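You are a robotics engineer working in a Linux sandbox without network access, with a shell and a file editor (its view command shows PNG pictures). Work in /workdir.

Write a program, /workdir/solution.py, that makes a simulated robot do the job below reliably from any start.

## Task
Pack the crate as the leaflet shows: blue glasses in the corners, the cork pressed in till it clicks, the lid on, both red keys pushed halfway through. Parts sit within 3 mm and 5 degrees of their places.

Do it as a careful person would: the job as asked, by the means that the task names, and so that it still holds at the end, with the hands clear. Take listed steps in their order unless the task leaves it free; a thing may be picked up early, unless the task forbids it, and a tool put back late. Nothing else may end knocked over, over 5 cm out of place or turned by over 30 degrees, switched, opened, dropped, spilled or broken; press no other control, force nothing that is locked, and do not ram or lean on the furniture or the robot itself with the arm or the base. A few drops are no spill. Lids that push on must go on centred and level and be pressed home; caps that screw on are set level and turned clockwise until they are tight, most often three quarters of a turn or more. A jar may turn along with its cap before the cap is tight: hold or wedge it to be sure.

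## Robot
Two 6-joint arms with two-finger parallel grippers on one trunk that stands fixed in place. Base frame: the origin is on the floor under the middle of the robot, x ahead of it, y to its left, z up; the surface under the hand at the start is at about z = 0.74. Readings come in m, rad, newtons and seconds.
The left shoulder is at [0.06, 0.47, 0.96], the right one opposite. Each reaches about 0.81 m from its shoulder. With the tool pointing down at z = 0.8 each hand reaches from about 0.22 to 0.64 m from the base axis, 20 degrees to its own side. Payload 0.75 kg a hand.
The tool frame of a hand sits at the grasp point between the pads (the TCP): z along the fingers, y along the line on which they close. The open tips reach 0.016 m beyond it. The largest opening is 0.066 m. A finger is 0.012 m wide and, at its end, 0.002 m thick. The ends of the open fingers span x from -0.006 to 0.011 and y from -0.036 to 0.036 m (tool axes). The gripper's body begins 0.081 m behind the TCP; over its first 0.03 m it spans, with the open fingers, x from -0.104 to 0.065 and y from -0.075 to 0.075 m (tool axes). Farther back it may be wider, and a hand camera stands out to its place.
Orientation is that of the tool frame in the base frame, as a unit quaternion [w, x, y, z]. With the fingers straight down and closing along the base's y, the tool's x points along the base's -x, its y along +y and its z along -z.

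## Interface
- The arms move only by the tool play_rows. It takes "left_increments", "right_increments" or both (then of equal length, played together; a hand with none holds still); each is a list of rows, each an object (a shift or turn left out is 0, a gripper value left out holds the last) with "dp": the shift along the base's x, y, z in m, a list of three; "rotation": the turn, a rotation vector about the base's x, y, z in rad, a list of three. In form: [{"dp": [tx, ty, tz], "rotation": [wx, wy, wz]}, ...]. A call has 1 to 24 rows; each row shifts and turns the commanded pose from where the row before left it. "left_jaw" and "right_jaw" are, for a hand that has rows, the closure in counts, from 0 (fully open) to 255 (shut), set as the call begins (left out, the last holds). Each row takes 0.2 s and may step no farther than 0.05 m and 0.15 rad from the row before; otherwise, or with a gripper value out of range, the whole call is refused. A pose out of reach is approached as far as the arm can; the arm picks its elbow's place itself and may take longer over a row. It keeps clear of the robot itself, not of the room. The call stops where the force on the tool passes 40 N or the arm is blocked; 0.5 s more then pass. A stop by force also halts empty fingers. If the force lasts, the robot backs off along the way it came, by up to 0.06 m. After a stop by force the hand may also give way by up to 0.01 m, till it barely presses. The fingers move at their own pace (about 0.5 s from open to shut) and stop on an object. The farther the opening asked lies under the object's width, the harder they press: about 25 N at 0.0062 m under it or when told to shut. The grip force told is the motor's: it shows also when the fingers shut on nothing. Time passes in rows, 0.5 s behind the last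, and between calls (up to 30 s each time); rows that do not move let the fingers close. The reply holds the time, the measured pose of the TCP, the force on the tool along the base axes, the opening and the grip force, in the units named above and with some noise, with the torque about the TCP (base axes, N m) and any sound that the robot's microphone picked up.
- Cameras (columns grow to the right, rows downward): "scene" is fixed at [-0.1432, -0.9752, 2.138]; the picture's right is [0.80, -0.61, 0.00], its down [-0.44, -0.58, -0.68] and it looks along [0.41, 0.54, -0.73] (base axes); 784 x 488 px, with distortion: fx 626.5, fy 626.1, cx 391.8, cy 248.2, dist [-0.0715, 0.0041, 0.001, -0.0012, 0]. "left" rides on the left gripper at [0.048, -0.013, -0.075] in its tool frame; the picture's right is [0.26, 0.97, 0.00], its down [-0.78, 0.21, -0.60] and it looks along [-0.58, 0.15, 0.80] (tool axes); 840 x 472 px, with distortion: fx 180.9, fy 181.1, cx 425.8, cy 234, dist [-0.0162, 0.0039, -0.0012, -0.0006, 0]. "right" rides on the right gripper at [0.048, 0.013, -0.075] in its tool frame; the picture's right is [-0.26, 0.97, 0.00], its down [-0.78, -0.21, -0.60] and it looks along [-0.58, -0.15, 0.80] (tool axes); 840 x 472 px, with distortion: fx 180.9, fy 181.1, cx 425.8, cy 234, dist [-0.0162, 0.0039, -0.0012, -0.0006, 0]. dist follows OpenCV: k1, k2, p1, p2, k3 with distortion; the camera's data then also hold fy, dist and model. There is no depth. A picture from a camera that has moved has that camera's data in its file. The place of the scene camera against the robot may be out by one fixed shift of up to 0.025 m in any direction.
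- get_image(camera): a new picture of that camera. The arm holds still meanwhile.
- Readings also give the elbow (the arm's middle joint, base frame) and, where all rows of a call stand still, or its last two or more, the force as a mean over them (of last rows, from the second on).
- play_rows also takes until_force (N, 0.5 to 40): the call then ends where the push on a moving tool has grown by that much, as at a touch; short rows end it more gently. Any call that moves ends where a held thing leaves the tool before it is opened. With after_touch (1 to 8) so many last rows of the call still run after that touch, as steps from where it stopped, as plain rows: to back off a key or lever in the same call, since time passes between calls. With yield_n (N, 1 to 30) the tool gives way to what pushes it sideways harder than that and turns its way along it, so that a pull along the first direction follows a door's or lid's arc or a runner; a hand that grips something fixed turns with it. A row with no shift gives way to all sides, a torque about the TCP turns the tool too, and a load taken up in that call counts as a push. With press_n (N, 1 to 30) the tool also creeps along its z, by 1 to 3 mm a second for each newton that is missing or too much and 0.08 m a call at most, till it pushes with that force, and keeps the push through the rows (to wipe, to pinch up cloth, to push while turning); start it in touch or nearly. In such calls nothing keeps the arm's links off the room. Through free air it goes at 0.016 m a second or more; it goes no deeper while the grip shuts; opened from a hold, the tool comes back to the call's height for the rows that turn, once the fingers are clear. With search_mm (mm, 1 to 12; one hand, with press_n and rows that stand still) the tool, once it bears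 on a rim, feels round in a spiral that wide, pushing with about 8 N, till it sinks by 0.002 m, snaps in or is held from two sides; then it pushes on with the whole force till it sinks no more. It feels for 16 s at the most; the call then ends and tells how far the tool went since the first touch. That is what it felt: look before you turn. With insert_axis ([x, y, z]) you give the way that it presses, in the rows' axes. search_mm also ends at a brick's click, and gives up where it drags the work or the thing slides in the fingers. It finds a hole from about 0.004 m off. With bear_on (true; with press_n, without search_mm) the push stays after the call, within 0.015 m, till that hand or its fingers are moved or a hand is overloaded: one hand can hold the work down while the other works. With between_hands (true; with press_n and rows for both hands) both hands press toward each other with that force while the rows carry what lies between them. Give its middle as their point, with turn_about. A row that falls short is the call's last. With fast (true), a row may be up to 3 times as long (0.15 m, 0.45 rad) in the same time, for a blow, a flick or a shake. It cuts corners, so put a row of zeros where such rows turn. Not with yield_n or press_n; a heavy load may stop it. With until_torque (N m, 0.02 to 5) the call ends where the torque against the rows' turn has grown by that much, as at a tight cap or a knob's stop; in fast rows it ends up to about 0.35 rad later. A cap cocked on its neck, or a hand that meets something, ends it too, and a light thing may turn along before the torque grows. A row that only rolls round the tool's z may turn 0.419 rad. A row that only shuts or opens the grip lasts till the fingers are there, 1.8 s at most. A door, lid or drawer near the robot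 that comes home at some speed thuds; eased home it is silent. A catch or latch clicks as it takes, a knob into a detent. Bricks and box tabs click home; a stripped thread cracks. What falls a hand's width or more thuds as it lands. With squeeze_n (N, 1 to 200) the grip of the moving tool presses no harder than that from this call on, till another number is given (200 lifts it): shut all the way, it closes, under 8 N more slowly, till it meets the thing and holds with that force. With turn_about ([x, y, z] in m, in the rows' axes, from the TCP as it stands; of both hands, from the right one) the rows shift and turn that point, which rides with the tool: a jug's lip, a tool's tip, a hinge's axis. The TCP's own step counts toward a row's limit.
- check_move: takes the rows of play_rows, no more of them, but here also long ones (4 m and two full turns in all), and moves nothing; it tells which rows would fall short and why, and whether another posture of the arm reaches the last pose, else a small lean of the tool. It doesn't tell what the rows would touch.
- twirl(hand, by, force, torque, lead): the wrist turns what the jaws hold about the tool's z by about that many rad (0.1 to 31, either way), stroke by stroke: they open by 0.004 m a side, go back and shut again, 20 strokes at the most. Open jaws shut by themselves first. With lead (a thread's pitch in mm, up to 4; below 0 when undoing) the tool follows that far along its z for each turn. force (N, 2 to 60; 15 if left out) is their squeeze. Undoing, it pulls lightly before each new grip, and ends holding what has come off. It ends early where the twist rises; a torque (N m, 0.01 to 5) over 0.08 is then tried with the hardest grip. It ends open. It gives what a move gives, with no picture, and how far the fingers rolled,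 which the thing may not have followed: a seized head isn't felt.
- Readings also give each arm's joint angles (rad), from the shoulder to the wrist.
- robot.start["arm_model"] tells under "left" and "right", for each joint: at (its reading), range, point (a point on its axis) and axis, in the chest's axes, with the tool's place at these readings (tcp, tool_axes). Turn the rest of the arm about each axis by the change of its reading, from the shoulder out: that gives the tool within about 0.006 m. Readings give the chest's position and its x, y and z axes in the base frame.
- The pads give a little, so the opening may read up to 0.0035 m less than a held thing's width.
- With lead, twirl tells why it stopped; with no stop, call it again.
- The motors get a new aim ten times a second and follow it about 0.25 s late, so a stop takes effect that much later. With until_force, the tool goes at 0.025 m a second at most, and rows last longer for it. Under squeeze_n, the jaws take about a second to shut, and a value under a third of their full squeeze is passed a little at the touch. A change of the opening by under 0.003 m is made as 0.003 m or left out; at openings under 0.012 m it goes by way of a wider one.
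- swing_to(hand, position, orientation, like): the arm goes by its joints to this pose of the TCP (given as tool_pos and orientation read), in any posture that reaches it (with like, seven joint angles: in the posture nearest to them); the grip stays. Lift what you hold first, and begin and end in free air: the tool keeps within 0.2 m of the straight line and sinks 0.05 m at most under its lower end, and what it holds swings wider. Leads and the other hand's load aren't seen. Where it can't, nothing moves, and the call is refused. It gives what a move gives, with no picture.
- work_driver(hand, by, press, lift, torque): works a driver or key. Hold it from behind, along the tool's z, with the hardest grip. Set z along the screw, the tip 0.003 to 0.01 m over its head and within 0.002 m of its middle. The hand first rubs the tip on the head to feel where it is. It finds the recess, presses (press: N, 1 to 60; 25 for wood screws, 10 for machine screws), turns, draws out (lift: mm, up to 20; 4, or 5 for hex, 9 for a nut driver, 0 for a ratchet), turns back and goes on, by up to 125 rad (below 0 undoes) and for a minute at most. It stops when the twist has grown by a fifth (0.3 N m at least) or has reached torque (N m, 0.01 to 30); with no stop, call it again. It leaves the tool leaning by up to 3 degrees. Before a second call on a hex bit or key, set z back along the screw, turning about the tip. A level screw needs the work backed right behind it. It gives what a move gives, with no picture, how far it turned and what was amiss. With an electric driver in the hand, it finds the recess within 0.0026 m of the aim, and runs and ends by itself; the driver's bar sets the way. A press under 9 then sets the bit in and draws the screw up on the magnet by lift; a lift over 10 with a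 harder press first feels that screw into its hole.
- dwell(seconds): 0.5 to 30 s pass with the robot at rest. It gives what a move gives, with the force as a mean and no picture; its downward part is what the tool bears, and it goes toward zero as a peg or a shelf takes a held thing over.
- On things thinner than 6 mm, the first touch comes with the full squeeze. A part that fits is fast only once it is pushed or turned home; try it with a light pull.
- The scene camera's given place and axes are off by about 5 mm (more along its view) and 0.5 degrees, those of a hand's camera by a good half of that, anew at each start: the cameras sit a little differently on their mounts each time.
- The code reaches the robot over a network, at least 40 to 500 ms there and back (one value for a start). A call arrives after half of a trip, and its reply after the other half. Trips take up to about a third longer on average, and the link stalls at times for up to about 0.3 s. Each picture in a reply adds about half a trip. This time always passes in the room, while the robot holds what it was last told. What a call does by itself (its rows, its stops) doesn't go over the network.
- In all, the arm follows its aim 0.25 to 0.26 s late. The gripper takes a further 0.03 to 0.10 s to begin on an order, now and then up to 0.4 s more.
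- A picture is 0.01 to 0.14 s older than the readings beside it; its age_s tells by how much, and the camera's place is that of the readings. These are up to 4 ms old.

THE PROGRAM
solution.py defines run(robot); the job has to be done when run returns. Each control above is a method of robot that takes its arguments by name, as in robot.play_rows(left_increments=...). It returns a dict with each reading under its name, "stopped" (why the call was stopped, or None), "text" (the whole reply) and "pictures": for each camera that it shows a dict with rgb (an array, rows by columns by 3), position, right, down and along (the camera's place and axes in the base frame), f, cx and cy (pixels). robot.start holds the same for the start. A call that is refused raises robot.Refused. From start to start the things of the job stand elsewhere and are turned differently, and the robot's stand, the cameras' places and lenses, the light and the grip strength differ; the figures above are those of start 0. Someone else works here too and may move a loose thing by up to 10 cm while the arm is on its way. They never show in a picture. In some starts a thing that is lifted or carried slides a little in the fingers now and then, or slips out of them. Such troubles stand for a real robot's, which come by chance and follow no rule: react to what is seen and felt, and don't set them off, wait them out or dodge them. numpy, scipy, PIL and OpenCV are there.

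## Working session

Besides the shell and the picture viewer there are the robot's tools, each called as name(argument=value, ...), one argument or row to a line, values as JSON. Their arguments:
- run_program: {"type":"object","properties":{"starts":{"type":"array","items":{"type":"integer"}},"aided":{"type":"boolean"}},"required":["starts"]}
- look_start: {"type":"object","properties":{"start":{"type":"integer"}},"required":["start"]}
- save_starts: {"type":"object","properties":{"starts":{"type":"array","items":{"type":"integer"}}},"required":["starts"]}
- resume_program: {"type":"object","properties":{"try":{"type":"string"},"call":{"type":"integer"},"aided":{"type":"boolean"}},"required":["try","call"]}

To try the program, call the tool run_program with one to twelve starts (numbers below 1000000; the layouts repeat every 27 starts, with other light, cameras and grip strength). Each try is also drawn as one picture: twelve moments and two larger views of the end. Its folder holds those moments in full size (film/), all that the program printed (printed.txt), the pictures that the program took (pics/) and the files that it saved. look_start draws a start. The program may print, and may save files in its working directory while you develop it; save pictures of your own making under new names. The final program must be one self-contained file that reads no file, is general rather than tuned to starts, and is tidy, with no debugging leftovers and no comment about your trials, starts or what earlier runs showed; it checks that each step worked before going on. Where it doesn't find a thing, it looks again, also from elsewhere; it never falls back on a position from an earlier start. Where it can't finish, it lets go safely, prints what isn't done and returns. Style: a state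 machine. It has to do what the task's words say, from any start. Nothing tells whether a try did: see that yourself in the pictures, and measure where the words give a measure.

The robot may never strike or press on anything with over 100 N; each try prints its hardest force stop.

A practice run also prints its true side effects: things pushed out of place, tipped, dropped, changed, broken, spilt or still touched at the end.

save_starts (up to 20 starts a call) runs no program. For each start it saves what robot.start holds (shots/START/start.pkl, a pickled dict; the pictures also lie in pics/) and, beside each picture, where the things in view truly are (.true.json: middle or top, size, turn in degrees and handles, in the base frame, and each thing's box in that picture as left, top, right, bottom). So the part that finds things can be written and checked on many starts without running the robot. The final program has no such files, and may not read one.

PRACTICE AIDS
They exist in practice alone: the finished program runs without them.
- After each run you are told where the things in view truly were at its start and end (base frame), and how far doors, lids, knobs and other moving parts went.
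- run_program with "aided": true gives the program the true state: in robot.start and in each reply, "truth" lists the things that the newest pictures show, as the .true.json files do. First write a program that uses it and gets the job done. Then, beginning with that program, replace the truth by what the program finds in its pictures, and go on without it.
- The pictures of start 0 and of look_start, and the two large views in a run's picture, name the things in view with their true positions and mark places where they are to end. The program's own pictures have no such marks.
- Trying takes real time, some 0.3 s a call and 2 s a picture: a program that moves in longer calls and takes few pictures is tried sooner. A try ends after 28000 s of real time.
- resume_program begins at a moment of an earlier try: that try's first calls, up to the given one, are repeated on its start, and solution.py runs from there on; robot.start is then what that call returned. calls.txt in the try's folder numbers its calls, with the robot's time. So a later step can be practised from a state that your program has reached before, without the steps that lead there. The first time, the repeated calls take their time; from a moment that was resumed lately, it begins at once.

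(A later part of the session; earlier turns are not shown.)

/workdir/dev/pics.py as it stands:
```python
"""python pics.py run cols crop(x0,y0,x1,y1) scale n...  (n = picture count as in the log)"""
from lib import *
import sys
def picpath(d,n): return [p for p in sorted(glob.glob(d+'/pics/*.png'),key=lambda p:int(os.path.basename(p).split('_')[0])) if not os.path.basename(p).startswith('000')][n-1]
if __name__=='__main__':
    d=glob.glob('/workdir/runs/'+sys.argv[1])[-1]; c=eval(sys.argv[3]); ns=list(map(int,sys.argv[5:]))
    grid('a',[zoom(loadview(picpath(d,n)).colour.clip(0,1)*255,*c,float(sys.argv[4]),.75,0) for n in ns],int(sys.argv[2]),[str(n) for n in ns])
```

```bash
cd /workdir/dev && cat c10.py | head -40; cat ../src/c_view.py
```

```text
from lib import *
import lib
lib.note=lambda *w:0
data=pickle.load(open('/tmp/corks.pkl','rb')); ims=[];labs=[]
for run,n,views,pose,others in data:
    w=World(); w.things=[]
    for s,p in others:
        k=copy(Kinds.stand); k.shape=s; w.add(k,p)
    c=w.add(Kinds.cork,pose); sc=Scout.__new__(Scout); sc.world=w; out=[]; t0=time.time()
    for k,d in ((1,1),(2,.6)):
        log=[]; lib.note=lambda *a:log.append(a)
        ok=sc.track(c,views[:k],d); out.append('%s %s t%3.0f'%(ok,[float(x) for x in log[0][2:log[0].index('tint')]],tilt_of(c.pose)/DEG))
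    print(run[-2:],n,*out,'%.1fs'%(time.time()-t0))
    v=views[1]; ims.append(overlay(v,[(CORK,inverse(v.pose)@c.pose)],maxw=220,pad=14)); labs.append(f'{run[-2:]}_{n}')
grid('a',ims,7,labs)
# ---------------------------------------------------------------- pictures


Tint = namedtuple("Tint", "hue width saturation value")


class Picture:
    """Colours, and the fields that are worked out from them."""

    def __init__(self, colour):
        self.colour = colour

    def sample(self, pixels, image=None):
        """Colours at an array of rows by columns of pixels."""
        pixels = pixels.astype(np.float32)
        image = self.colour if image is None else image
        return cv2.remap(image, pixels[..., 0], pixels[..., 1], cv2.INTER_LINEAR, borderMode=cv2.BORDER_REPLICATE)

    @lru_cache(maxsize=8)
    def stain(self, tint):
        """How much each pixel has a tint, from 0 to 1."""
        hue, saturation, value = cv2.split(cv2.cvtColor(self.colour, cv2.COLOR_RGB2HSV))
        match = np.minimum.reduce([(tint.width - abs(wrap(hue - tint.hue, 360))) / (0.4 * tint.width),
                                   (saturation - tint.saturation) / 0.12, (value - tint.value) / 0.04])
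        return (match + 0.5).clip(0, 1).astype(np.float32)

    @lru_cache(maxsize=22)
    def grain(self, blur):
        """The direction of the picture's edges as a doubled angle, blurred."""
        if blur:
            return cv2.GaussianBlur(self.grain(0), (0, 0), blur) * max(1.0, 0.8 * blur)
        level = cv2.transform(self.colour, np.array([[1 / 3, 1 / 3, 1 / 3, 0.12]]))
        dx, dy = (cv2.Sobel(self.colour, -1, *order, scale=1 / 8) for order in ((1, 0), (0, 1)))
        xx, yy, xy = (cv2.transform(both, np.ones((1, 3))) for both in (dx * dx, dy * dy, dx * dy))
        return np.dstack([xx - yy, 2 * xy]) / (xx + yy + (0.05 * level) ** 2)[..., None]


class View(Picture):
    """A picture with its lens. `pose` is the camera's place, as well as it is known."""

    def __init__(self, data):
        self.rgb = np.asarray(data["rgb"])
        self.focal = np.array([data["f"], data.get("fy", data["f"])], float)
        self.centre = np.array([data["cx"], data["cy"]], float)
        self.lens = np.array(data.get("dist", np.zeros(5)), float)
        u, _, v = np.linalg.svd(np.array([data["right"], data["down"], data["along"]], float).T)
        self.pose = frame(data["position"], u @ v)
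        self.limits = np.array(self.rgb.shape[1::-1]) - 1
        self.screens = []

    @property
    @lru_cache(maxsize=6)
    def colour(self):
        """The picture scaled so that the room's grey is neutral and 0.5 bright."""
        colour = self.rgb.astype(np.float32)
        few = colour[::6, ::6].reshape(-1, 3)
        grey = np.ones(3)
        for spread in (0.3, 0.2, 0.12):
            scaled = few / grey * grey.mean()
            top = scaled.max(1) + 1
            plain = scaled[top - scaled.min(1) < spread * top]
            if len(plain) > 50:
                light = plain.sum(1)
                low, high = np.percentile(light, (60, 90))
                grey = plain[(light >= low) & (light <= high)].mean(0) * grey / grey.mean()
        return cv2.GaussianBlur(colour * (0.5 / grey).astype(np.float32), (0, 0), 0.6)

    def project(self, points):
        """Pixels of points given in the camera's axes."""
        depth = np.maximum(points[..., 2], 1e-4)
        x, y = (points[..., 0] / depth).clip(-4, 4), (points[..., 1] / depth).clip(-4, 4)
        k1, k2, p1, p2, k3 = self.lens.tolist()
        r2 = x * x + y * y
        radial = 1 + r2 * (k1 + r2 * (k2 + r2 * k3))
        u = x * radial + 2 * p1 * x * y + p2 * (r2 + 2 * x * x)
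        v = y * radial + p1 * (r2 + 2 * y * y) + 2 * p2 * x * y
        return np.stack([u * float(self.focal[0]) + float(self.centre[0]), v * float(self.focal[1]) + float(self.centre[1])], -1)

    def pixels(self, points):
        """Pixels of points given in the room's axes."""
        return self.project(apply(inverse(self.pose), points))

    def rays(self, pixels):
        """Lines of sight in the camera's axes."""
        matrix = np.array([[self.focal[0], 0, self.centre[0]], [0, self.focal[1], self.centre[1]], [0, 0, 1]])
        pixels = np.asarray(pixels, float).reshape(-1, 1, 2)
        plain = cv2.undistortPointsIter(pixels, matrix, self.lens, None, None, (3, 30, 1e-8))[:, 0]
        return np.c_[plain, np.ones(len(plain))]

    def on_level(self, pixels, height):
        """Where lines of sight meet a level plane."""
        rays = self.rays(pixels) @ self.pose[:3, :3].T
        return self.pose[:3, 3] + rays * (height - self.pose[2, 3]) / np.minimum(rays[:, 2:], -1e-6)

    def shows(self, points, others=()):
        """Which points, in the camera's axes, lie in the picture and not behind the hands or other shapes."""
        pixels = self.project(points)
        good = (points[:, 2] > 0.01) & (pixels >= 3).all(1) & (pixels <= self.limits - 3).all(1)
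        for shapes, margin in ((self.screens, 1.2 * MM), (others, -0.25 * MM)):
            for shape, pose in shapes:
                back = inverse(pose)
                good[good] = ~shape.hides(back[:3, 3], apply(back, points[good]), margin)
        return good


class Trace:
    """Points along the visible edges of a shape in one view, and the picture's edges near them."""

    def __init__(self, view, shape, seen, others=(), spacing=5.0):
        """`seen` is the shape's pose in the camera's axes; `others` are shapes with such poses."""
        self.view, self.shape = view, shape
        eye = inverse(seen)[:3, 3]
        edges = shape.outline(eye)
        lengths = np.linalg.norm(edges[:, 1] - edges[:, 0], axis=1)
        ranges = np.linalg.norm(edges.mean(1) - eye, axis=1)
        counts = np.clip(np.round(lengths / ranges * view.focal[0] / spacing), lengths > 0, 40).astype(int)
        index = np.repeat(np.arange(len(edges)), counts)
        share = (np.arange(len(index)) - (np.cumsum(counts) - counts)[index] + 0.5) / counts[index]
        points = edges[index, 0] + share[:, None] * (edges[index, 1] - edges[index, 0])
        good = view.shows(apply(seen, points), others)
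        if shape.opaque:
            good[good] = ~shape.hides(eye, points[good], -0.25 * MM)
        self.index, self.share, self.points = index[good], share[good], points[good]
        self.ahead = self.points + 0.5 * MM * unit(edges[self.index, 1] - edges[self.index, 0])
        self.count = len(self.points)

    def locate(self, seen):
        self.origin = self.view.project(apply(seen, self.points))
        self.tangent = unit(self.view.project(apply(seen, self.ahead)) - self.origin)
        self.normal = self.tangent[:, ::-1] * (1, -1)

    def scores(self, poses, blur):
        """How well the picture's edges run along the points, for many poses at once."""
        pixels = self.view.project(spread_out(poses, np.r_[self.points, self.ahead]))
        origin = pixels[:, :self.count]
        along = unit(pixels[:, self.count:] - origin)
        grain = self.view.sample(origin, self.view.grain(blur))
        match = grain[..., 0] * (along[..., 1] ** 2 - along[..., 0] ** 2) - grain[..., 1] * 2 * along[..., 0] * along[..., 1]
        return (match.clip(-0.2, 0.8) * ((origin > 0) & (origin < self.view.limits)).all(2)).mean(1)

    def search(self, seen, reach):
        """Finds the steps of colour that lie across each point, within reach."""
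        self.locate(seen)
        offsets = np.arange(-reach - 1.5, reach + 1.6, 0.5)
        line = self.origin[:, None] + offsets[:, None] * self.normal[:, None]
        profile = sum(self.view.sample(line + k * self.tangent[:, None]) for k in (-1.5, -0.5, 0.5, 1.5)) / 4
        slope = np.linalg.norm(profile[:, 2:] - profile[:, :-2], axis=2)
        before, here, after = slope[:, :-2], slope[:, 1:-1], slope[:, 2:]
        strength = here / (profile[:, 2:-2].mean(2) + 0.12)
        strength = np.where((here >= before) & (here > after), strength**2 / (strength**2 + 0.07**2), 0)
        spots = offsets[2:-2] + 0.25 * (before - after) / np.minimum(before - 2 * here + after, -1e-9)
        best = np.argsort(-strength, axis=1)[:, :6]
        self.spots = np.take_along_axis(spots, best, 1).clip(-reach - 1, reach + 1)
        self.strength = np.take_along_axis(strength, best, 1)
        self.strength[self.strength < 0.08] = 0
        self.weight = np.ones(self.count)
        for a, b in cKDTree(self.origin).query_pairs(3.5):
            gap = abs((self.origin[a] - self.origin[b]) @ self.normal[a])
            if self.index[a] != self.index[b] and 0.4 < gap < 2.2 and abs(self.tangent[a] @ self.tangent[b]) > 0.9:
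                self.weight[[a, b]] = 0.15

    def offsets(self, seen):
        return ((self.view.project(apply(seen, self.points)) - self.origin) * self.normal).sum(1)

    def pull(self, offsets, width):
        """For each point, how far the likely step lies from it, and how sure that is."""
        gaps = self.spots - offsets[:, None]
        odds = self.strength * np.exp(-0.5 * (gaps / width) ** 2)
        total = odds.sum(1)
        return (odds * gaps).sum(1) / (total + 1e-9), self.weight * total / (total + 0.15)


class Patch:
    """Points that should have a shape's tint in one view, and points round it that should not."""

    def __init__(self, view, shape, tint, seen, others=()):
        self.view, self.image = view, view.stain(tint)
        inner, outer = shape.cloud
        eye = inverse(seen)[:3, 3]
        outer = outer[~shape.hides(eye, eye + 3 * (outer - eye), 0.006 * size(eye))][:70]
        self.inner, self.outer = (points[view.shows(apply(seen, points), others)] for points in (inner, outer))
        self.share = len(self.inner) / len(inner)

    def means(self, poses):
        """The mean tint inside and outside, for many poses at once."""
        return [self.view.sample(self.view.project(spread_out(poses, points)), self.image).mean(1)
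                if len(points) > 3 else np.zeros(len(poses)) for points in (self.inner, self.outer)]


def spread_out(poses, points):
    """The points under each of many poses."""
    return (points @ poses[:, :3, :3].transpose(0, 2, 1) + poses[:, None, :3, 3]).astype(np.float32)


def hunt(sights, spread, tint=None, count=500):
    """Searches for the six numbers x at which shapes best match pictures; gives a few, best first.

    A sight is (view, shape, outer, inner, others): the shape's pose in the camera's axes is outer x inner.
    """
    random = np.random.default_rng(count)
    traces = [(Trace(view, shape, outer @ inner, others, 9.0), outer, inner) for view, shape, outer, inner, others in sights]
    traces = [entry for entry in traces if entry[0].count >= 3]
    patches = [(Patch(view, shape, tint, outer @ inner, others), outer, inner) for view, shape, outer, inner, others in sights if tint]
    steps = random.normal(size=(2 * count, 6)) * spread
    steps[0] = 0
    for blur, shrink, colour in ((4, 0.35, 0.6), (2.5, 0.17, 0.4), (1.6, 0.08, 0.3), (1.1, 0, 0.2)):
        moves = np.tile(np.eye(4), (len(steps), 1, 1))
        moves[:, :3, :3], moves[:, :3, 3] = Rotation.from_rotvec(steps[:, 3:]).as_matrix(), steps[:, :3]
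        score = -0.002 * ((steps / spread) ** 2).sum(1)
        for trace, outer, inner in traces:
            score += trace.scores(outer @ moves @ inner, blur) * trace.count / sum(t.count for t, _, _ in traces)
        for patch, outer, inner in patches:
            inside, outside = patch.means(outer @ moves @ inner)
            score += colour * (inside - 0.7 * outside) * patch.share / (sum(p.share for p, _, _ in patches) + 1e-6)
        best = steps[np.argsort(-score)[:count // 20]]
        steps = np.r_[best, best[random.integers(len(best), size=count)] + random.normal(size=(count, 6)) * spread * shrink]
    return best


class Fit:
    """Fits numbers, each with a prior spread about zero, so that shapes lie on a picture's edges.

    `scene(x)` lists (view, shape, pose in that camera's axes, other shapes that may hide it).
    """

    def __init__(self, scene, spread, start=None):
        self.scene, self.spread = scene, np.array(spread, float)
        self.x = np.zeros(len(self.spread)) if start is None else np.array(start, float)
        self.support, self.count, self.supports = 0.0, 0, []
        self.covariance = np.diag(self.spread**2)

    def refine(self, reaches=(6, 3)):
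        for reach in reaches:
            parts = self.scene(self.x)
            traces = [Trace(view, shape, seen, others) for view, shape, seen, others in parts]
            used = [k for k, trace in enumerate(traces) if trace.count >= 3]
            if not used:
                self.support, self.count, self.supports, self.traces = 0.0, 0, [0.0] * len(parts), traces
                return self
            for k in used:
                traces[k].search(parts[k][2], reach)

            def offsets(x):
                now = self.scene(x)
                return [traces[k].offsets(now[k][2]) for k in used]

            base = np.concatenate(offsets(self.x))
            slopes = np.array([(np.concatenate(offsets(self.x + step)) - base) * 100 for step in np.diag(self.spread) / 100]).T
            for width in np.geomspace(max(reach / 2, 0.8), max(reach / 8, 0.6), 7):
                pulls = [traces[k].pull(offset, width) for k, offset in zip(used, offsets(self.x))]
                gaps, weights = (np.concatenate(part) for part in zip(*pulls))
                weighted = slopes.T * weights / (1.5 * width) ** 2
                normal = weighted @ slopes + np.eye(len(self.x))
                self.x = self.x + self.spread * np.linalg.solve(normal, weighted @ gaps - self.x / self.spread)
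        self.covariance = np.linalg.inv(normal) * np.outer(self.spread, self.spread)
        self.supports = [0.0] * len(parts)
        for k, (_, weight) in zip(used, pulls):
            self.supports[k] = weight.sum() / traces[k].weight.sum()
        self.traces, self.count = traces, len(weights)
        self.support = weights.sum() / sum(traces[k].weight.sum() for k in used)
        return self
```

```bash
cd /workdir/dev && cat l3.py; cat > c11.py <<'EOF'
"""collects every cork track call from recorded runs by replay -> /workdir/dev/corks2.pkl"""
from rp import *
import sys,re
out=[]
for d in sorted(glob.glob('/workdir/runs/0[12][79012]_start*')):
    run=os.path.basename(d)
    if run<'019' or not os.path.exists(d+'/log.txt'): continue
    L=open(d+'/log.txt').read().split('\n'); sp=None
    for k,l in enumerate(L):
        if ' track cork' in l:
            n,p=map(int,l.split()[:2]); out.append((run,n,p,l[15:]))
for o in out:
    if len(o[3].split('tint')[0].split())>4: print(o[0],o[1],o[2],o[3][:110])
print(len(out))
EOF
python c11.py | grep -v "022_start17[01]"
```

```text
from rp import *
import rp,sys
np.set_printoptions(precision=1,suppress=True,linewidth=200)
def views_after(run,n,state='search'):
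    job,robot=resume(run,n,state); views=[]
    for a in job.arms: a.gentle=False
    L=robot.L; i=n-robot.off+1
    nxt=min([int(os.path.basename(p).split('_')[0]) for p in glob.glob(f'/workdir/runs/{run}/ck/*.pkl') if int(os.path.basename(p).split('_')[0])>n]+[10**6])
    while robot.n<nxt and i<len(L):
        nm,k,r=L[i]; i+=1
        if nm=='get_image': views.append(job.pilot.look(job.arms[HANDS.index(k['camera'])]))
        else:
            robot.n+=1
            for a in job.arms:
                if a.hand+'_tool_pos' in r: a._read(r)
    return job,robot,views
if __name__=='__main__':
  for run,n in (('017_start51',400),('017_start51',517),('017_start51',539),('017_start51',579),('017_start46',190)):
    job,robot,views=views_after(run,n); w=job.world
    w.things=[t for t in w.things if not isinstance(t.parent,Arm)]
    print(run,n,len(views),[ (t['name'],t['centre'],t['yaw'],t['tilt']) for t in robot.truth if t['tilt'] not in(0,180)])
    t0=time.time()
    job.scout.take_stock(views); job.scout.find_missing(job.todo,views); print('missing',{k.name:c for k,c in w.missing(job.todo).items()},time.time()-t0)
    job.scout.find_fallen(job.todo,views); print('missing',{k.name:c for k,c in w.missing(job.todo).items()},time.time()-t0)
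    try:
        job.choose(); p=job.plan; print('PLAN',p.cost,p.arm.hand,p.thing.kind.name,p.thing.middle,p.goal[:3,3],tilt_of(p.goal)/DEG,bool(p.place),time.time()-t0)
    except Trouble as e: print('TROUBLE',e)
020_start124 274 75  track cork 0.69 0.37 0.67 0.68 0.7 0.71 tint 1.0 40 [0.8 1.9 0.1] [1.3 -0.3 -0.0]
020_start124 276 76  track cork 0.67 0.39 0.71 0.7 0.67 0.7 tint 1.0 82 [-4.1 -1.8 3.8] [-2.5 4.8 0.6]
021_start142 322 87  track cork 0.66 0.57 0.59 0.57 0.59 0.66 tint 0.92 111 [-1.6 -0.8 4.1] [0.0 -0.6 -0.4]
021_start156 268 75  track cork 0.7 0.53 0.58 0.65 0.66 0.71 tint 0.99 41 [-1.7 2.3 1.3] [2.0 -5.4 -0.0]
022_start172 109 36  track cork 0.35 0.34 0.44 0.45 0.46 0.45 tint 0.0 144 [0.7 8.3 12.4] [37.9 42.0 -60.2]
165
```

```bash
cd /workdir; ls; wc -l src/*.py; cat dev/mode.py; df -h /workdir | tail -1; ls runs | tail -15
```

```text
bak
build.py
dev
pics
runs
shots
solution.py
src
start0
v
    95 src/a_head.py
   106 src/b_shape.py
   261 src/c_view.py
   121 src/d_models.py
   231 src/e_arm.py
    67 src/f_calib.py
   312 src/g_world.py
   309 src/h_plan.py
   237 src/i_scout.py
   483 src/j_job.py
  2222 total
def setup(job):
    g=globals(); g['job']=job
    g['SPEC']={170:([4,5],[('cork',1,3,.5)]),171:([4,5],[('cork',1,3,.95),('cork',3,2,1)]),172:([4,5],[('flask',1,3,.3)]),
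      173:([0,1],[('divider',1,3,.35)]),174:([0,1,2],[('divider',3,3,.8)]),175:([0,1],[('divider',2,3,.95)]),176:([0,1],[('divider',1,2,1)]),
      177:([14,15],[('lid',1,3,.5),('key',1,3,.9)]),178:([6],[('blue',1,3,.2)]),179:([14,15],[('lid',1,3,.9)]),161:([14,15,16],[])}
    exec(open('/workdir/dev/inject.py').read(),g)
/dev/vda        252G  7.3G   74G   9% /
021_start157
021_start158
021_start160
021_start161
022_start161
022_start170
022_start171
022_start172
022_start173
022_start174
022_start175
022_start176
022_start177
022_start178
022_start179
```

```bash
cd /workdir; cat src/a_head.py src/b_shape.py src/c_view.py
```

```text
"""Packs the crate of the cordial set as its leaflet shows."""
from collections import namedtuple
from copy import copy
from functools import cached_property, lru_cache
from itertools import chain, product

import cv2
import numpy as np
from scipy.optimize import least_squares
from scipy.spatial import ConvexHull, cKDTree
from scipy.spatial.transform import Rotation

MM = 1e-3
DEG = np.pi / 180
TABLE = 0.74
HANDS = ("left", "right")
EX, EY, EZ = np.eye(3)


class Trouble(Exception):
    """A step did not work; the state machine decides what follows."""


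# ---------------------------------------------------------------- geometry


def turn(vector):
    """Rotation matrix of a rotation vector."""
    return cv2.Rodrigues(np.asarray(vector, float))[0]


def turn_of(matrix):
    """Rotation vector of a rotation matrix."""
    return Rotation.from_matrix(matrix[:3, :3]).as_rotvec()


def frame(position=(0, 0, 0), rotation=None):
    pose = np.eye(4)
    pose[:3, 3] = position
    if rotation is not None:
        pose[:3, :3] = rotation
    return pose


def flat(x, y, z=TABLE, yaw=0.0):
    """Pose of an upright thing."""
    return frame((x, y, z), turn(yaw * EZ))


def inverse(pose):
    back = pose[:3, :3].T
    return frame(-back @ pose[:3, 3], back)


def apply(pose, points):
    return np.asarray(points) @ pose[:3, :3].T + pose[:3, 3]


def nudge(step):
    """Pose of six numbers: a shift and a rotation vector."""
    return frame(step[:3], turn(step[3:6]))


def shifted(pose, shift):
    return frame(pose[:3, 3] + shift, pose[:3, :3])


def difference(pose, other):
    """Shift and turn, in the outer axes, that lead from `other` to `pose`."""
    return np.r_[pose[:3, 3] - other[:3, 3], turn_of(pose[:3, :3] @ other[:3, :3].T)]


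def stepped(pose, step):
    """The pose after a shift and a turn about its own origin, in the outer axes."""
    return frame(pose[:3, 3] + step[:3], turn(step[3:6]) @ pose[:3, :3])


def yaw_of(pose):
    return np.arctan2(pose[1, 0], pose[0, 0])


def tilt_of(pose):
    return np.arccos(np.clip(pose[2, 2], -1, 1))


def wrap(angle, period=2 * np.pi):
    return (angle + period / 2) % period - period / 2


def unit(vector):
    return vector / np.maximum(np.linalg.norm(vector, axis=-1, keepdims=True), 1e-12)


def size(vector):
    return float(np.linalg.norm(vector))
# ---------------------------------------------------------------- shapes


def box(xs, ys, zs):
    return np.array(list(product(xs, ys, zs)), float)


def loop(points):
    return [(a, b) for a, b in zip(points, [*points[1:], points[0]])]


def rectangle(x, y, z, centre=(0, 0)):
    return [(centre[0] + a * x, centre[1] + b * y, z) for a, b in ((1, 1), (-1, 1), (-1, -1), (1, -1))]


def circle(radius, z, count=24):
    angles = np.arange(count) * 2 * np.pi / count
    return np.c_[radius * np.cos(angles), radius * np.sin(angles), np.full(count, z)]


def stack(*loops):
    """The edges of a solid through loops with equally many corners."""
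    return [edge for points in loops for edge in loop(points)] + [pair for a, b in zip(loops, loops[1:]) for pair in zip(a, b)]


class Shape:
    """A rigid thing, given in millimetres: convex solids, and the edges that show in a picture."""

    def __init__(self, solids, edges=(), opaque=True):
        self.corners = [np.array(solid, float) * MM for solid in solids]
        self.hulls = [ConvexHull(corners) for corners in self.corners]
        faces = [np.unique(hull.equations.round(7), axis=0) for hull in self.hulls]
        most = max(len(f) for f in faces)
        self.faces = np.array([f[np.arange(most) % len(f)] for f in faces])
        self.edges = np.array(edges, float).reshape(-1, 2, 3) * MM
        self.opaque = opaque
        self.vertices = np.concatenate(self.corners)
        self.low, self.high = self.vertices.min(0), self.vertices.max(0)
        self.middle = (self.low + self.high) / 2
        self.radius = np.linalg.norm(self.vertices - self.middle, axis=1).max()

    def outline(self, eye):
        """The edges to look for from a point of view."""
        return self.edges

    def hides(self, eye, points, margin):
        """Which of the points are out of sight behind the solids, grown by the margin."""
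        rays, middle = points - eye, self.middle - eye
        nearest = (rays @ middle / (rays * rays).sum(1)).clip(0, 1)
        close = np.linalg.norm(nearest[:, None] * rays - middle, axis=1) < self.radius + abs(margin)
        if close.any():
            normals, offsets = self.faces[..., :3], self.faces[..., 3]
            start = normals @ eye + offsets - margin
            slope = (rays[close] @ normals.reshape(-1, 3).T).reshape(-1, *start.shape)
            crossing = -start / np.where(np.abs(slope) < 1e-12, 1e-12, slope)
            entry = np.where(slope < 0, crossing, 0).max(2).clip(0)
            leave = np.where(slope >= 0, crossing, 1).min(2).clip(max=1)
            close[close] = (entry < leave).any(1)
        return close

    def distance(self, points):
        """A lower bound of each point's distance from the solids; negative inside."""
        heights = (points @ self.faces[..., :3].reshape(-1, 3).T).reshape(len(points), *self.faces.shape[:2])
        return (heights + self.faces[..., 3]).max(2).min(1)

    @cached_property
    def wire(self):
        """Points every few millimetres along the creases of the solids."""
        points = [self.vertices]
        for hull in self.hulls:
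            for face, (corners, beside) in enumerate(zip(hull.simplices, hull.neighbors)):
                for k, other in enumerate(beside):
                    if other > face and hull.equations[face, :3] @ hull.equations[other, :3] < 0.99:
                        a, b = hull.points[np.delete(corners, k)]
                        points.append(np.linspace(a, b, int(size(b - a) / (5 * MM)) + 2)[1:-1])
        points = np.concatenate(points)
        return points[np.unique((points / (2 * MM)).round(), axis=0, return_index=True)[1]]

    @cached_property
    def cloud(self):
        """Points spread through the solids, and points spread round them."""
        random = np.random.default_rng(0)
        inner = random.uniform(self.low, self.high, (3000, 3))
        rim = 4 * MM + 0.15 * self.radius
        outer = random.uniform(self.low - rim, self.high + rim, (600, 3))
        return inner[self.distance(inner) < -0.5 * MM][:70], outer[self.distance(outer) > 0]


class Round(Shape):
    """A thing turned on a lathe: runs of (radius, height) that each make a convex solid, and rings."""

    def __init__(self, runs, rings, opaque=True):
        solids = [np.concatenate([circle(*point, 12) for point in run]) for run in runs]
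        super().__init__(solids, [edge for ring in rings for edge in loop(circle(*ring))], opaque)
        self.flanks = np.array([pair for run in runs for pair in zip(run, run[1:])], float) * MM

    def outline(self, eye):
        radii, heights = self.flanks[..., 0], self.flanks[..., 1]
        taper = (radii[:, 1] - radii[:, 0]) / (heights[:, 1] - heights[:, 0])
        cosine = (radii[:, 0] + taper * (eye[2] - heights[:, 0])) / max(size(eye[:2]), 1e-6)
        radii = radii * (abs(cosine) < 1)[:, None]
        sides = []
        for sign in (-1, 1):
            angle = (np.arctan2(eye[1], eye[0]) + sign * np.arccos(cosine.clip(-1, 1)))[:, None]
            sides.append(np.dstack([radii * np.cos(angle), radii * np.sin(angle), np.where(radii > 0, heights, self.middle[2])]))
        return np.concatenate([self.edges, *sides])
# ---------------------------------------------------------------- pictures


Tint = namedtuple("Tint", "hue width saturation value")


class Picture:
    """Colours, and the fields that are worked out from them."""

    def __init__(self, colour):
        self.colour = colour

    def sample(self, pixels, image=None):
        """Colours at an array of rows by columns of pixels."""
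        pixels = pixels.astype(np.float32)
        image = self.colour if image is None else image
        return cv2.remap(image, pixels[..., 0], pixels[..., 1], cv2.INTER_LINEAR, borderMode=cv2.BORDER_REPLICATE)

    @lru_cache(maxsize=8)
    def stain(self, tint):
        """How much each pixel has a tint, from 0 to 1."""
        hue, saturation, value = cv2.split(cv2.cvtColor(self.colour, cv2.COLOR_RGB2HSV))
        match = np.minimum.reduce([(tint.width - abs(wrap(hue - tint.hue, 360))) / (0.4 * tint.width),
                                   (saturation - tint.saturation) / 0.12, (value - tint.value) / 0.04])
        return (match + 0.5).clip(0, 1).astype(np.float32)

    @lru_cache(maxsize=22)
    def grain(self, blur):
        """The direction of the picture's edges as a doubled angle, blurred."""
        if blur:
            return cv2.GaussianBlur(self.grain(0), (0, 0), blur) * max(1.0, 0.8 * blur)
        level = cv2.transform(self.colour, np.array([[1 / 3, 1 / 3, 1 / 3, 0.12]]))
        dx, dy = (cv2.Sobel(self.colour, -1, *order, scale=1 / 8) for order in ((1, 0), (0, 1)))
        xx, yy, xy = (cv2.transform(both, np.ones((1, 3))) for both in (dx * dx, dy * dy, dx * dy))
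        return np.dstack([xx - yy, 2 * xy]) / (xx + yy + (0.05 * level) ** 2)[..., None]


class View(Picture):
    """A picture with its lens. `pose` is the camera's place, as well as it is known."""

    def __init__(self, data):
        self.rgb = np.asarray(data["rgb"])
        self.focal = np.array([data["f"], data.get("fy", data["f"])], float)
        self.centre = np.array([data["cx"], data["cy"]], float)
        self.lens = np.array(data.get("dist", np.zeros(5)), float)
        u, _, v = np.linalg.svd(np.array([data["right"], data["down"], data["along"]], float).T)
        self.pose = frame(data["position"], u @ v)
        self.limits = np.array(self.rgb.shape[1::-1]) - 1
        self.screens = []

    @property
    @lru_cache(maxsize=6)
    def colour(self):
        """The picture scaled so that the room's grey is neutral and 0.5 bright."""
        colour = self.rgb.astype(np.float32)
        few = colour[::6, ::6].reshape(-1, 3)
        grey = np.ones(3)
        for spread in (0.3, 0.2, 0.12):
            scaled = few / grey * grey.mean()
            top = scaled.max(1) + 1
            plain = scaled[top - scaled.min(1) < spread * top]
            if len(plain) > 50:
                light = plain.sum(1)
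                low, high = np.percentile(light, (60, 90))
                grey = plain[(light >= low) & (light <= high)].mean(0) * grey / grey.mean()
        return cv2.GaussianBlur(colour * (0.5 / grey).astype(np.float32), (0, 0), 0.6)

    def project(self, points):
        """Pixels of points given in the camera's axes."""
        depth = np.maximum(points[..., 2], 1e-4)
        x, y = (points[..., 0] / depth).clip(-4, 4), (points[..., 1] / depth).clip(-4, 4)
        k1, k2, p1, p2, k3 = self.lens.tolist()
        r2 = x * x + y * y
        radial = 1 + r2 * (k1 + r2 * (k2 + r2 * k3))
        u = x * radial + 2 * p1 * x * y + p2 * (r2 + 2 * x * x)
        v = y * radial + p1 * (r2 + 2 * y * y) + 2 * p2 * x * y
        return np.stack([u * float(self.focal[0]) + float(self.centre[0]), v * float(self.focal[1]) + float(self.centre[1])], -1)

    def pixels(self, points):
        """Pixels of points given in the room's axes."""
        return self.project(apply(inverse(self.pose), points))

    def rays(self, pixels):
        """Lines of sight in the camera's axes."""
        matrix = np.array([[self.focal[0], 0, self.centre[0]], [0, self.focal[1], self.centre[1]], [0, 0, 1]])
        pixels = np.asarray(pixels, float).reshape(-1, 1, 2)
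        plain = cv2.undistortPointsIter(pixels, matrix, self.lens, None, None, (3, 30, 1e-8))[:, 0]
        return np.c_[plain, np.ones(len(plain))]

    def on_level(self, pixels, height):
        """Where lines of sight meet a level plane."""
        rays = self.rays(pixels) @ self.pose[:3, :3].T
        return self.pose[:3, 3] + rays * (height - self.pose[2, 3]) / np.minimum(rays[:, 2:], -1e-6)

    def shows(self, points, others=()):
        """Which points, in the camera's axes, lie in the picture and not behind the hands or other shapes."""
        pixels = self.project(points)
        good = (points[:, 2] > 0.01) & (pixels >= 3).all(1) & (pixels <= self.limits - 3).all(1)
        for shapes, margin in ((self.screens, 1.2 * MM), (others, -0.25 * MM)):
            for shape, pose in shapes:
                back = inverse(pose)
                good[good] = ~shape.hides(back[:3, 3], apply(back, points[good]), margin)
        return good


class Trace:
    """Points along the visible edges of a shape in one view, and the picture's edges near them."""

    def __init__(self, view, shape, seen, others=(), spacing=5.0):
        """`seen` is the shape's pose in the camera's axes; `others` are shapes with such poses."""
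        self.view, self.shape = view, shape
        eye = inverse(seen)[:3, 3]
        edges = shape.outline(eye)
        lengths = np.linalg.norm(edges[:, 1] - edges[:, 0], axis=1)
        ranges = np.linalg.norm(edges.mean(1) - eye, axis=1)
        counts = np.clip(np.round(lengths / ranges * view.focal[0] / spacing), lengths > 0, 40).astype(int)
        index = np.repeat(np.arange(len(edges)), counts)
        share = (np.arange(len(index)) - (np.cumsum(counts) - counts)[index] + 0.5) / counts[index]
        points = edges[index, 0] + share[:, None] * (edges[index, 1] - edges[index, 0])
        good = view.shows(apply(seen, points), others)
        if shape.opaque:
            good[good] = ~shape.hides(eye, points[good], -0.25 * MM)
        self.index, self.share, self.points = index[good], share[good], points[good]
        self.ahead = self.points + 0.5 * MM * unit(edges[self.index, 1] - edges[self.index, 0])
        self.count = len(self.points)

    def locate(self, seen):
        self.origin = self.view.project(apply(seen, self.points))
        self.tangent = unit(self.view.project(apply(seen, self.ahead)) - self.origin)
        self.normal = self.tangent[:, ::-1] * (1, -1)

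    def scores(self, poses, blur):
        """How well the picture's edges run along the points, for many poses at once."""
        pixels = self.view.project(spread_out(poses, np.r_[self.points, self.ahead]))
        origin = pixels[:, :self.count]
        along = unit(pixels[:, self.count:] - origin)
        grain = self.view.sample(origin, self.view.grain(blur))
        match = grain[..., 0] * (along[..., 1] ** 2 - along[..., 0] ** 2) - grain[..., 1] * 2 * along[..., 0] * along[..., 1]
        return (match.clip(-0.2, 0.8) * ((origin > 0) & (origin < self.view.limits)).all(2)).mean(1)

    def search(self, seen, reach):
        """Finds the steps of colour that lie across each point, within reach."""
        self.locate(seen)
        offsets = np.arange(-reach - 1.5, reach + 1.6, 0.5)
        line = self.origin[:, None] + offsets[:, None] * self.normal[:, None]
        profile = sum(self.view.sample(line + k * self.tangent[:, None]) for k in (-1.5, -0.5, 0.5, 1.5)) / 4
        slope = np.linalg.norm(profile[:, 2:] - profile[:, :-2], axis=2)
        before, here, after = slope[:, :-2], slope[:, 1:-1], slope[:, 2:]
        strength = here / (profile[:, 2:-2].mean(2) + 0.12)
        strength = np.where((here >= before) & (here > after), strength**2 / (strength**2 + 0.07**2), 0)
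        spots = offsets[2:-2] + 0.25 * (before - after) / np.minimum(before - 2 * here + after, -1e-9)
        best = np.argsort(-strength, axis=1)[:, :6]
        self.spots = np.take_along_axis(spots, best, 1).clip(-reach - 1, reach + 1)
        self.strength = np.take_along_axis(strength, best, 1)
        self.strength[self.strength < 0.08] = 0
        self.weight = np.ones(self.count)
        for a, b in cKDTree(self.origin).query_pairs(3.5):
            gap = abs((self.origin[a] - self.origin[b]) @ self.normal[a])
            if self.index[a] != self.index[b] and 0.4 < gap < 2.2 and abs(self.tangent[a] @ self.tangent[b]) > 0.9:
                self.weight[[a, b]] = 0.15

    def offsets(self, seen):
        return ((self.view.project(apply(seen, self.points)) - self.origin) * self.normal).sum(1)

    def pull(self, offsets, width):
        """For each point, how far the likely step lies from it, and how sure that is."""
        gaps = self.spots - offsets[:, None]
        odds = self.strength * np.exp(-0.5 * (gaps / width) ** 2)
        total = odds.sum(1)
        return (odds * gaps).sum(1) / (total + 1e-9), self.weight * total / (total + 0.15)


class Patch:
    """Points that should have a shape's tint in one view, and points round it that should not."""

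    def __init__(self, view, shape, tint, seen, others=()):
        self.view, self.image = view, view.stain(tint)
        inner, outer = shape.cloud
        eye = inverse(seen)[:3, 3]
        outer = outer[~shape.hides(eye, eye + 3 * (outer - eye), 0.006 * size(eye))][:70]
        self.inner, self.outer = (points[view.shows(apply(seen, points), others)] for points in (inner, outer))
        self.share = len(self.inner) / len(inner)

    def means(self, poses):
        """The mean tint inside and outside, for many poses at once."""
        return [self.view.sample(self.view.project(spread_out(poses, points)), self.image).mean(1)
                if len(points) > 3 else np.zeros(len(poses)) for points in (self.inner, self.outer)]


def spread_out(poses, points):
    """The points under each of many poses."""
    return (points @ poses[:, :3, :3].transpose(0, 2, 1) + poses[:, None, :3, 3]).astype(np.float32)


def hunt(sights, spread, tint=None, count=500):
    """Searches for the six numbers x at which shapes best match pictures; gives a few, best first.

    A sight is (view, shape, outer, inner, others): the shape's pose in the camera's axes is outer x inner.
    """
    random = np.random.default_rng(count)
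    traces = [(Trace(view, shape, outer @ inner, others, 9.0), outer, inner) for view, shape, outer, inner, others in sights]
    traces = [entry for entry in traces if entry[0].count >= 3]
    patches = [(Patch(view, shape, tint, outer @ inner, others), outer, inner) for view, shape, outer, inner, others in sights if tint]
    steps = random.normal(size=(2 * count, 6)) * spread
    steps[0] = 0
    for blur, shrink, colour in ((4, 0.35, 0.6), (2.5, 0.17, 0.4), (1.6, 0.08, 0.3), (1.1, 0, 0.2)):
        moves = np.tile(np.eye(4), (len(steps), 1, 1))
        moves[:, :3, :3], moves[:, :3, 3] = Rotation.from_rotvec(steps[:, 3:]).as_matrix(), steps[:, :3]
        score = -0.002 * ((steps / spread) ** 2).sum(1)
        for trace, outer, inner in traces:
            score += trace.scores(outer @ moves @ inner, blur) * trace.count / sum(t.count for t, _, _ in traces)
        for patch, outer, inner in patches:
            inside, outside = patch.means(outer @ moves @ inner)
            score += colour * (inside - 0.7 * outside) * patch.share / (sum(p.share for p, _, _ in patches) + 1e-6)
        best = steps[np.argsort(-score)[:count // 20]]
        steps = np.r_[best, best[random.integers(len(best), size=count)] + random.normal(size=(count, 6)) * spread * shrink]
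    return best


class Fit:
    """Fits numbers, each with a prior spread about zero, so that shapes lie on a picture's edges.

    `scene(x)` lists (view, shape, pose in that camera's axes, other shapes that may hide it).
    """

    def __init__(self, scene, spread, start=None):
        self.scene, self.spread = scene, np.array(spread, float)
        self.x = np.zeros(len(self.spread)) if start is None else np.array(start, float)
        self.support, self.count, self.supports = 0.0, 0, []
        self.covariance = np.diag(self.spread**2)

    def refine(self, reaches=(6, 3)):
        for reach in reaches:
            parts = self.scene(self.x)
            traces = [Trace(view, shape, seen, others) for view, shape, seen, others in parts]
            used = [k for k, trace in enumerate(traces) if trace.count >= 3]
            if not used:
                self.support, self.count, self.supports, self.traces = 0.0, 0, [0.0] * len(parts), traces
                return self
            for k in used:
                traces[k].search(parts[k][2], reach)

            def offsets(x):
                now = self.scene(x)
                return [traces[k].offsets(now[k][2]) for k in used]

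            base = np.concatenate(offsets(self.x))
            slopes = np.array([(np.concatenate(offsets(self.x + step)) - base) * 100 for step in np.diag(self.spread) / 100]).T
            for width in np.geomspace(max(reach / 2, 0.8), max(reach / 8, 0.6), 7):
                pulls = [traces[k].pull(offset, width) for k, offset in zip(used, offsets(self.x))]
                gaps, weights = (np.concatenate(part) for part in zip(*pulls))
                weighted = slopes.T * weights / (1.5 * width) ** 2
                normal = weighted @ slopes + np.eye(len(self.x))
                self.x = self.x + self.spread * np.linalg.solve(normal, weighted @ gaps - self.x / self.spread)
        self.covariance = np.linalg.inv(normal) * np.outer(self.spread, self.spread)
        self.supports = [0.0] * len(parts)
        for k, (_, weight) in zip(used, pulls):
            self.supports[k] = weight.sum() / traces[k].weight.sum()
        self.traces, self.count = traces, len(weights)
        self.support = weights.sum() / sum(traces[k].weight.sum() for k in used)
        return self
```

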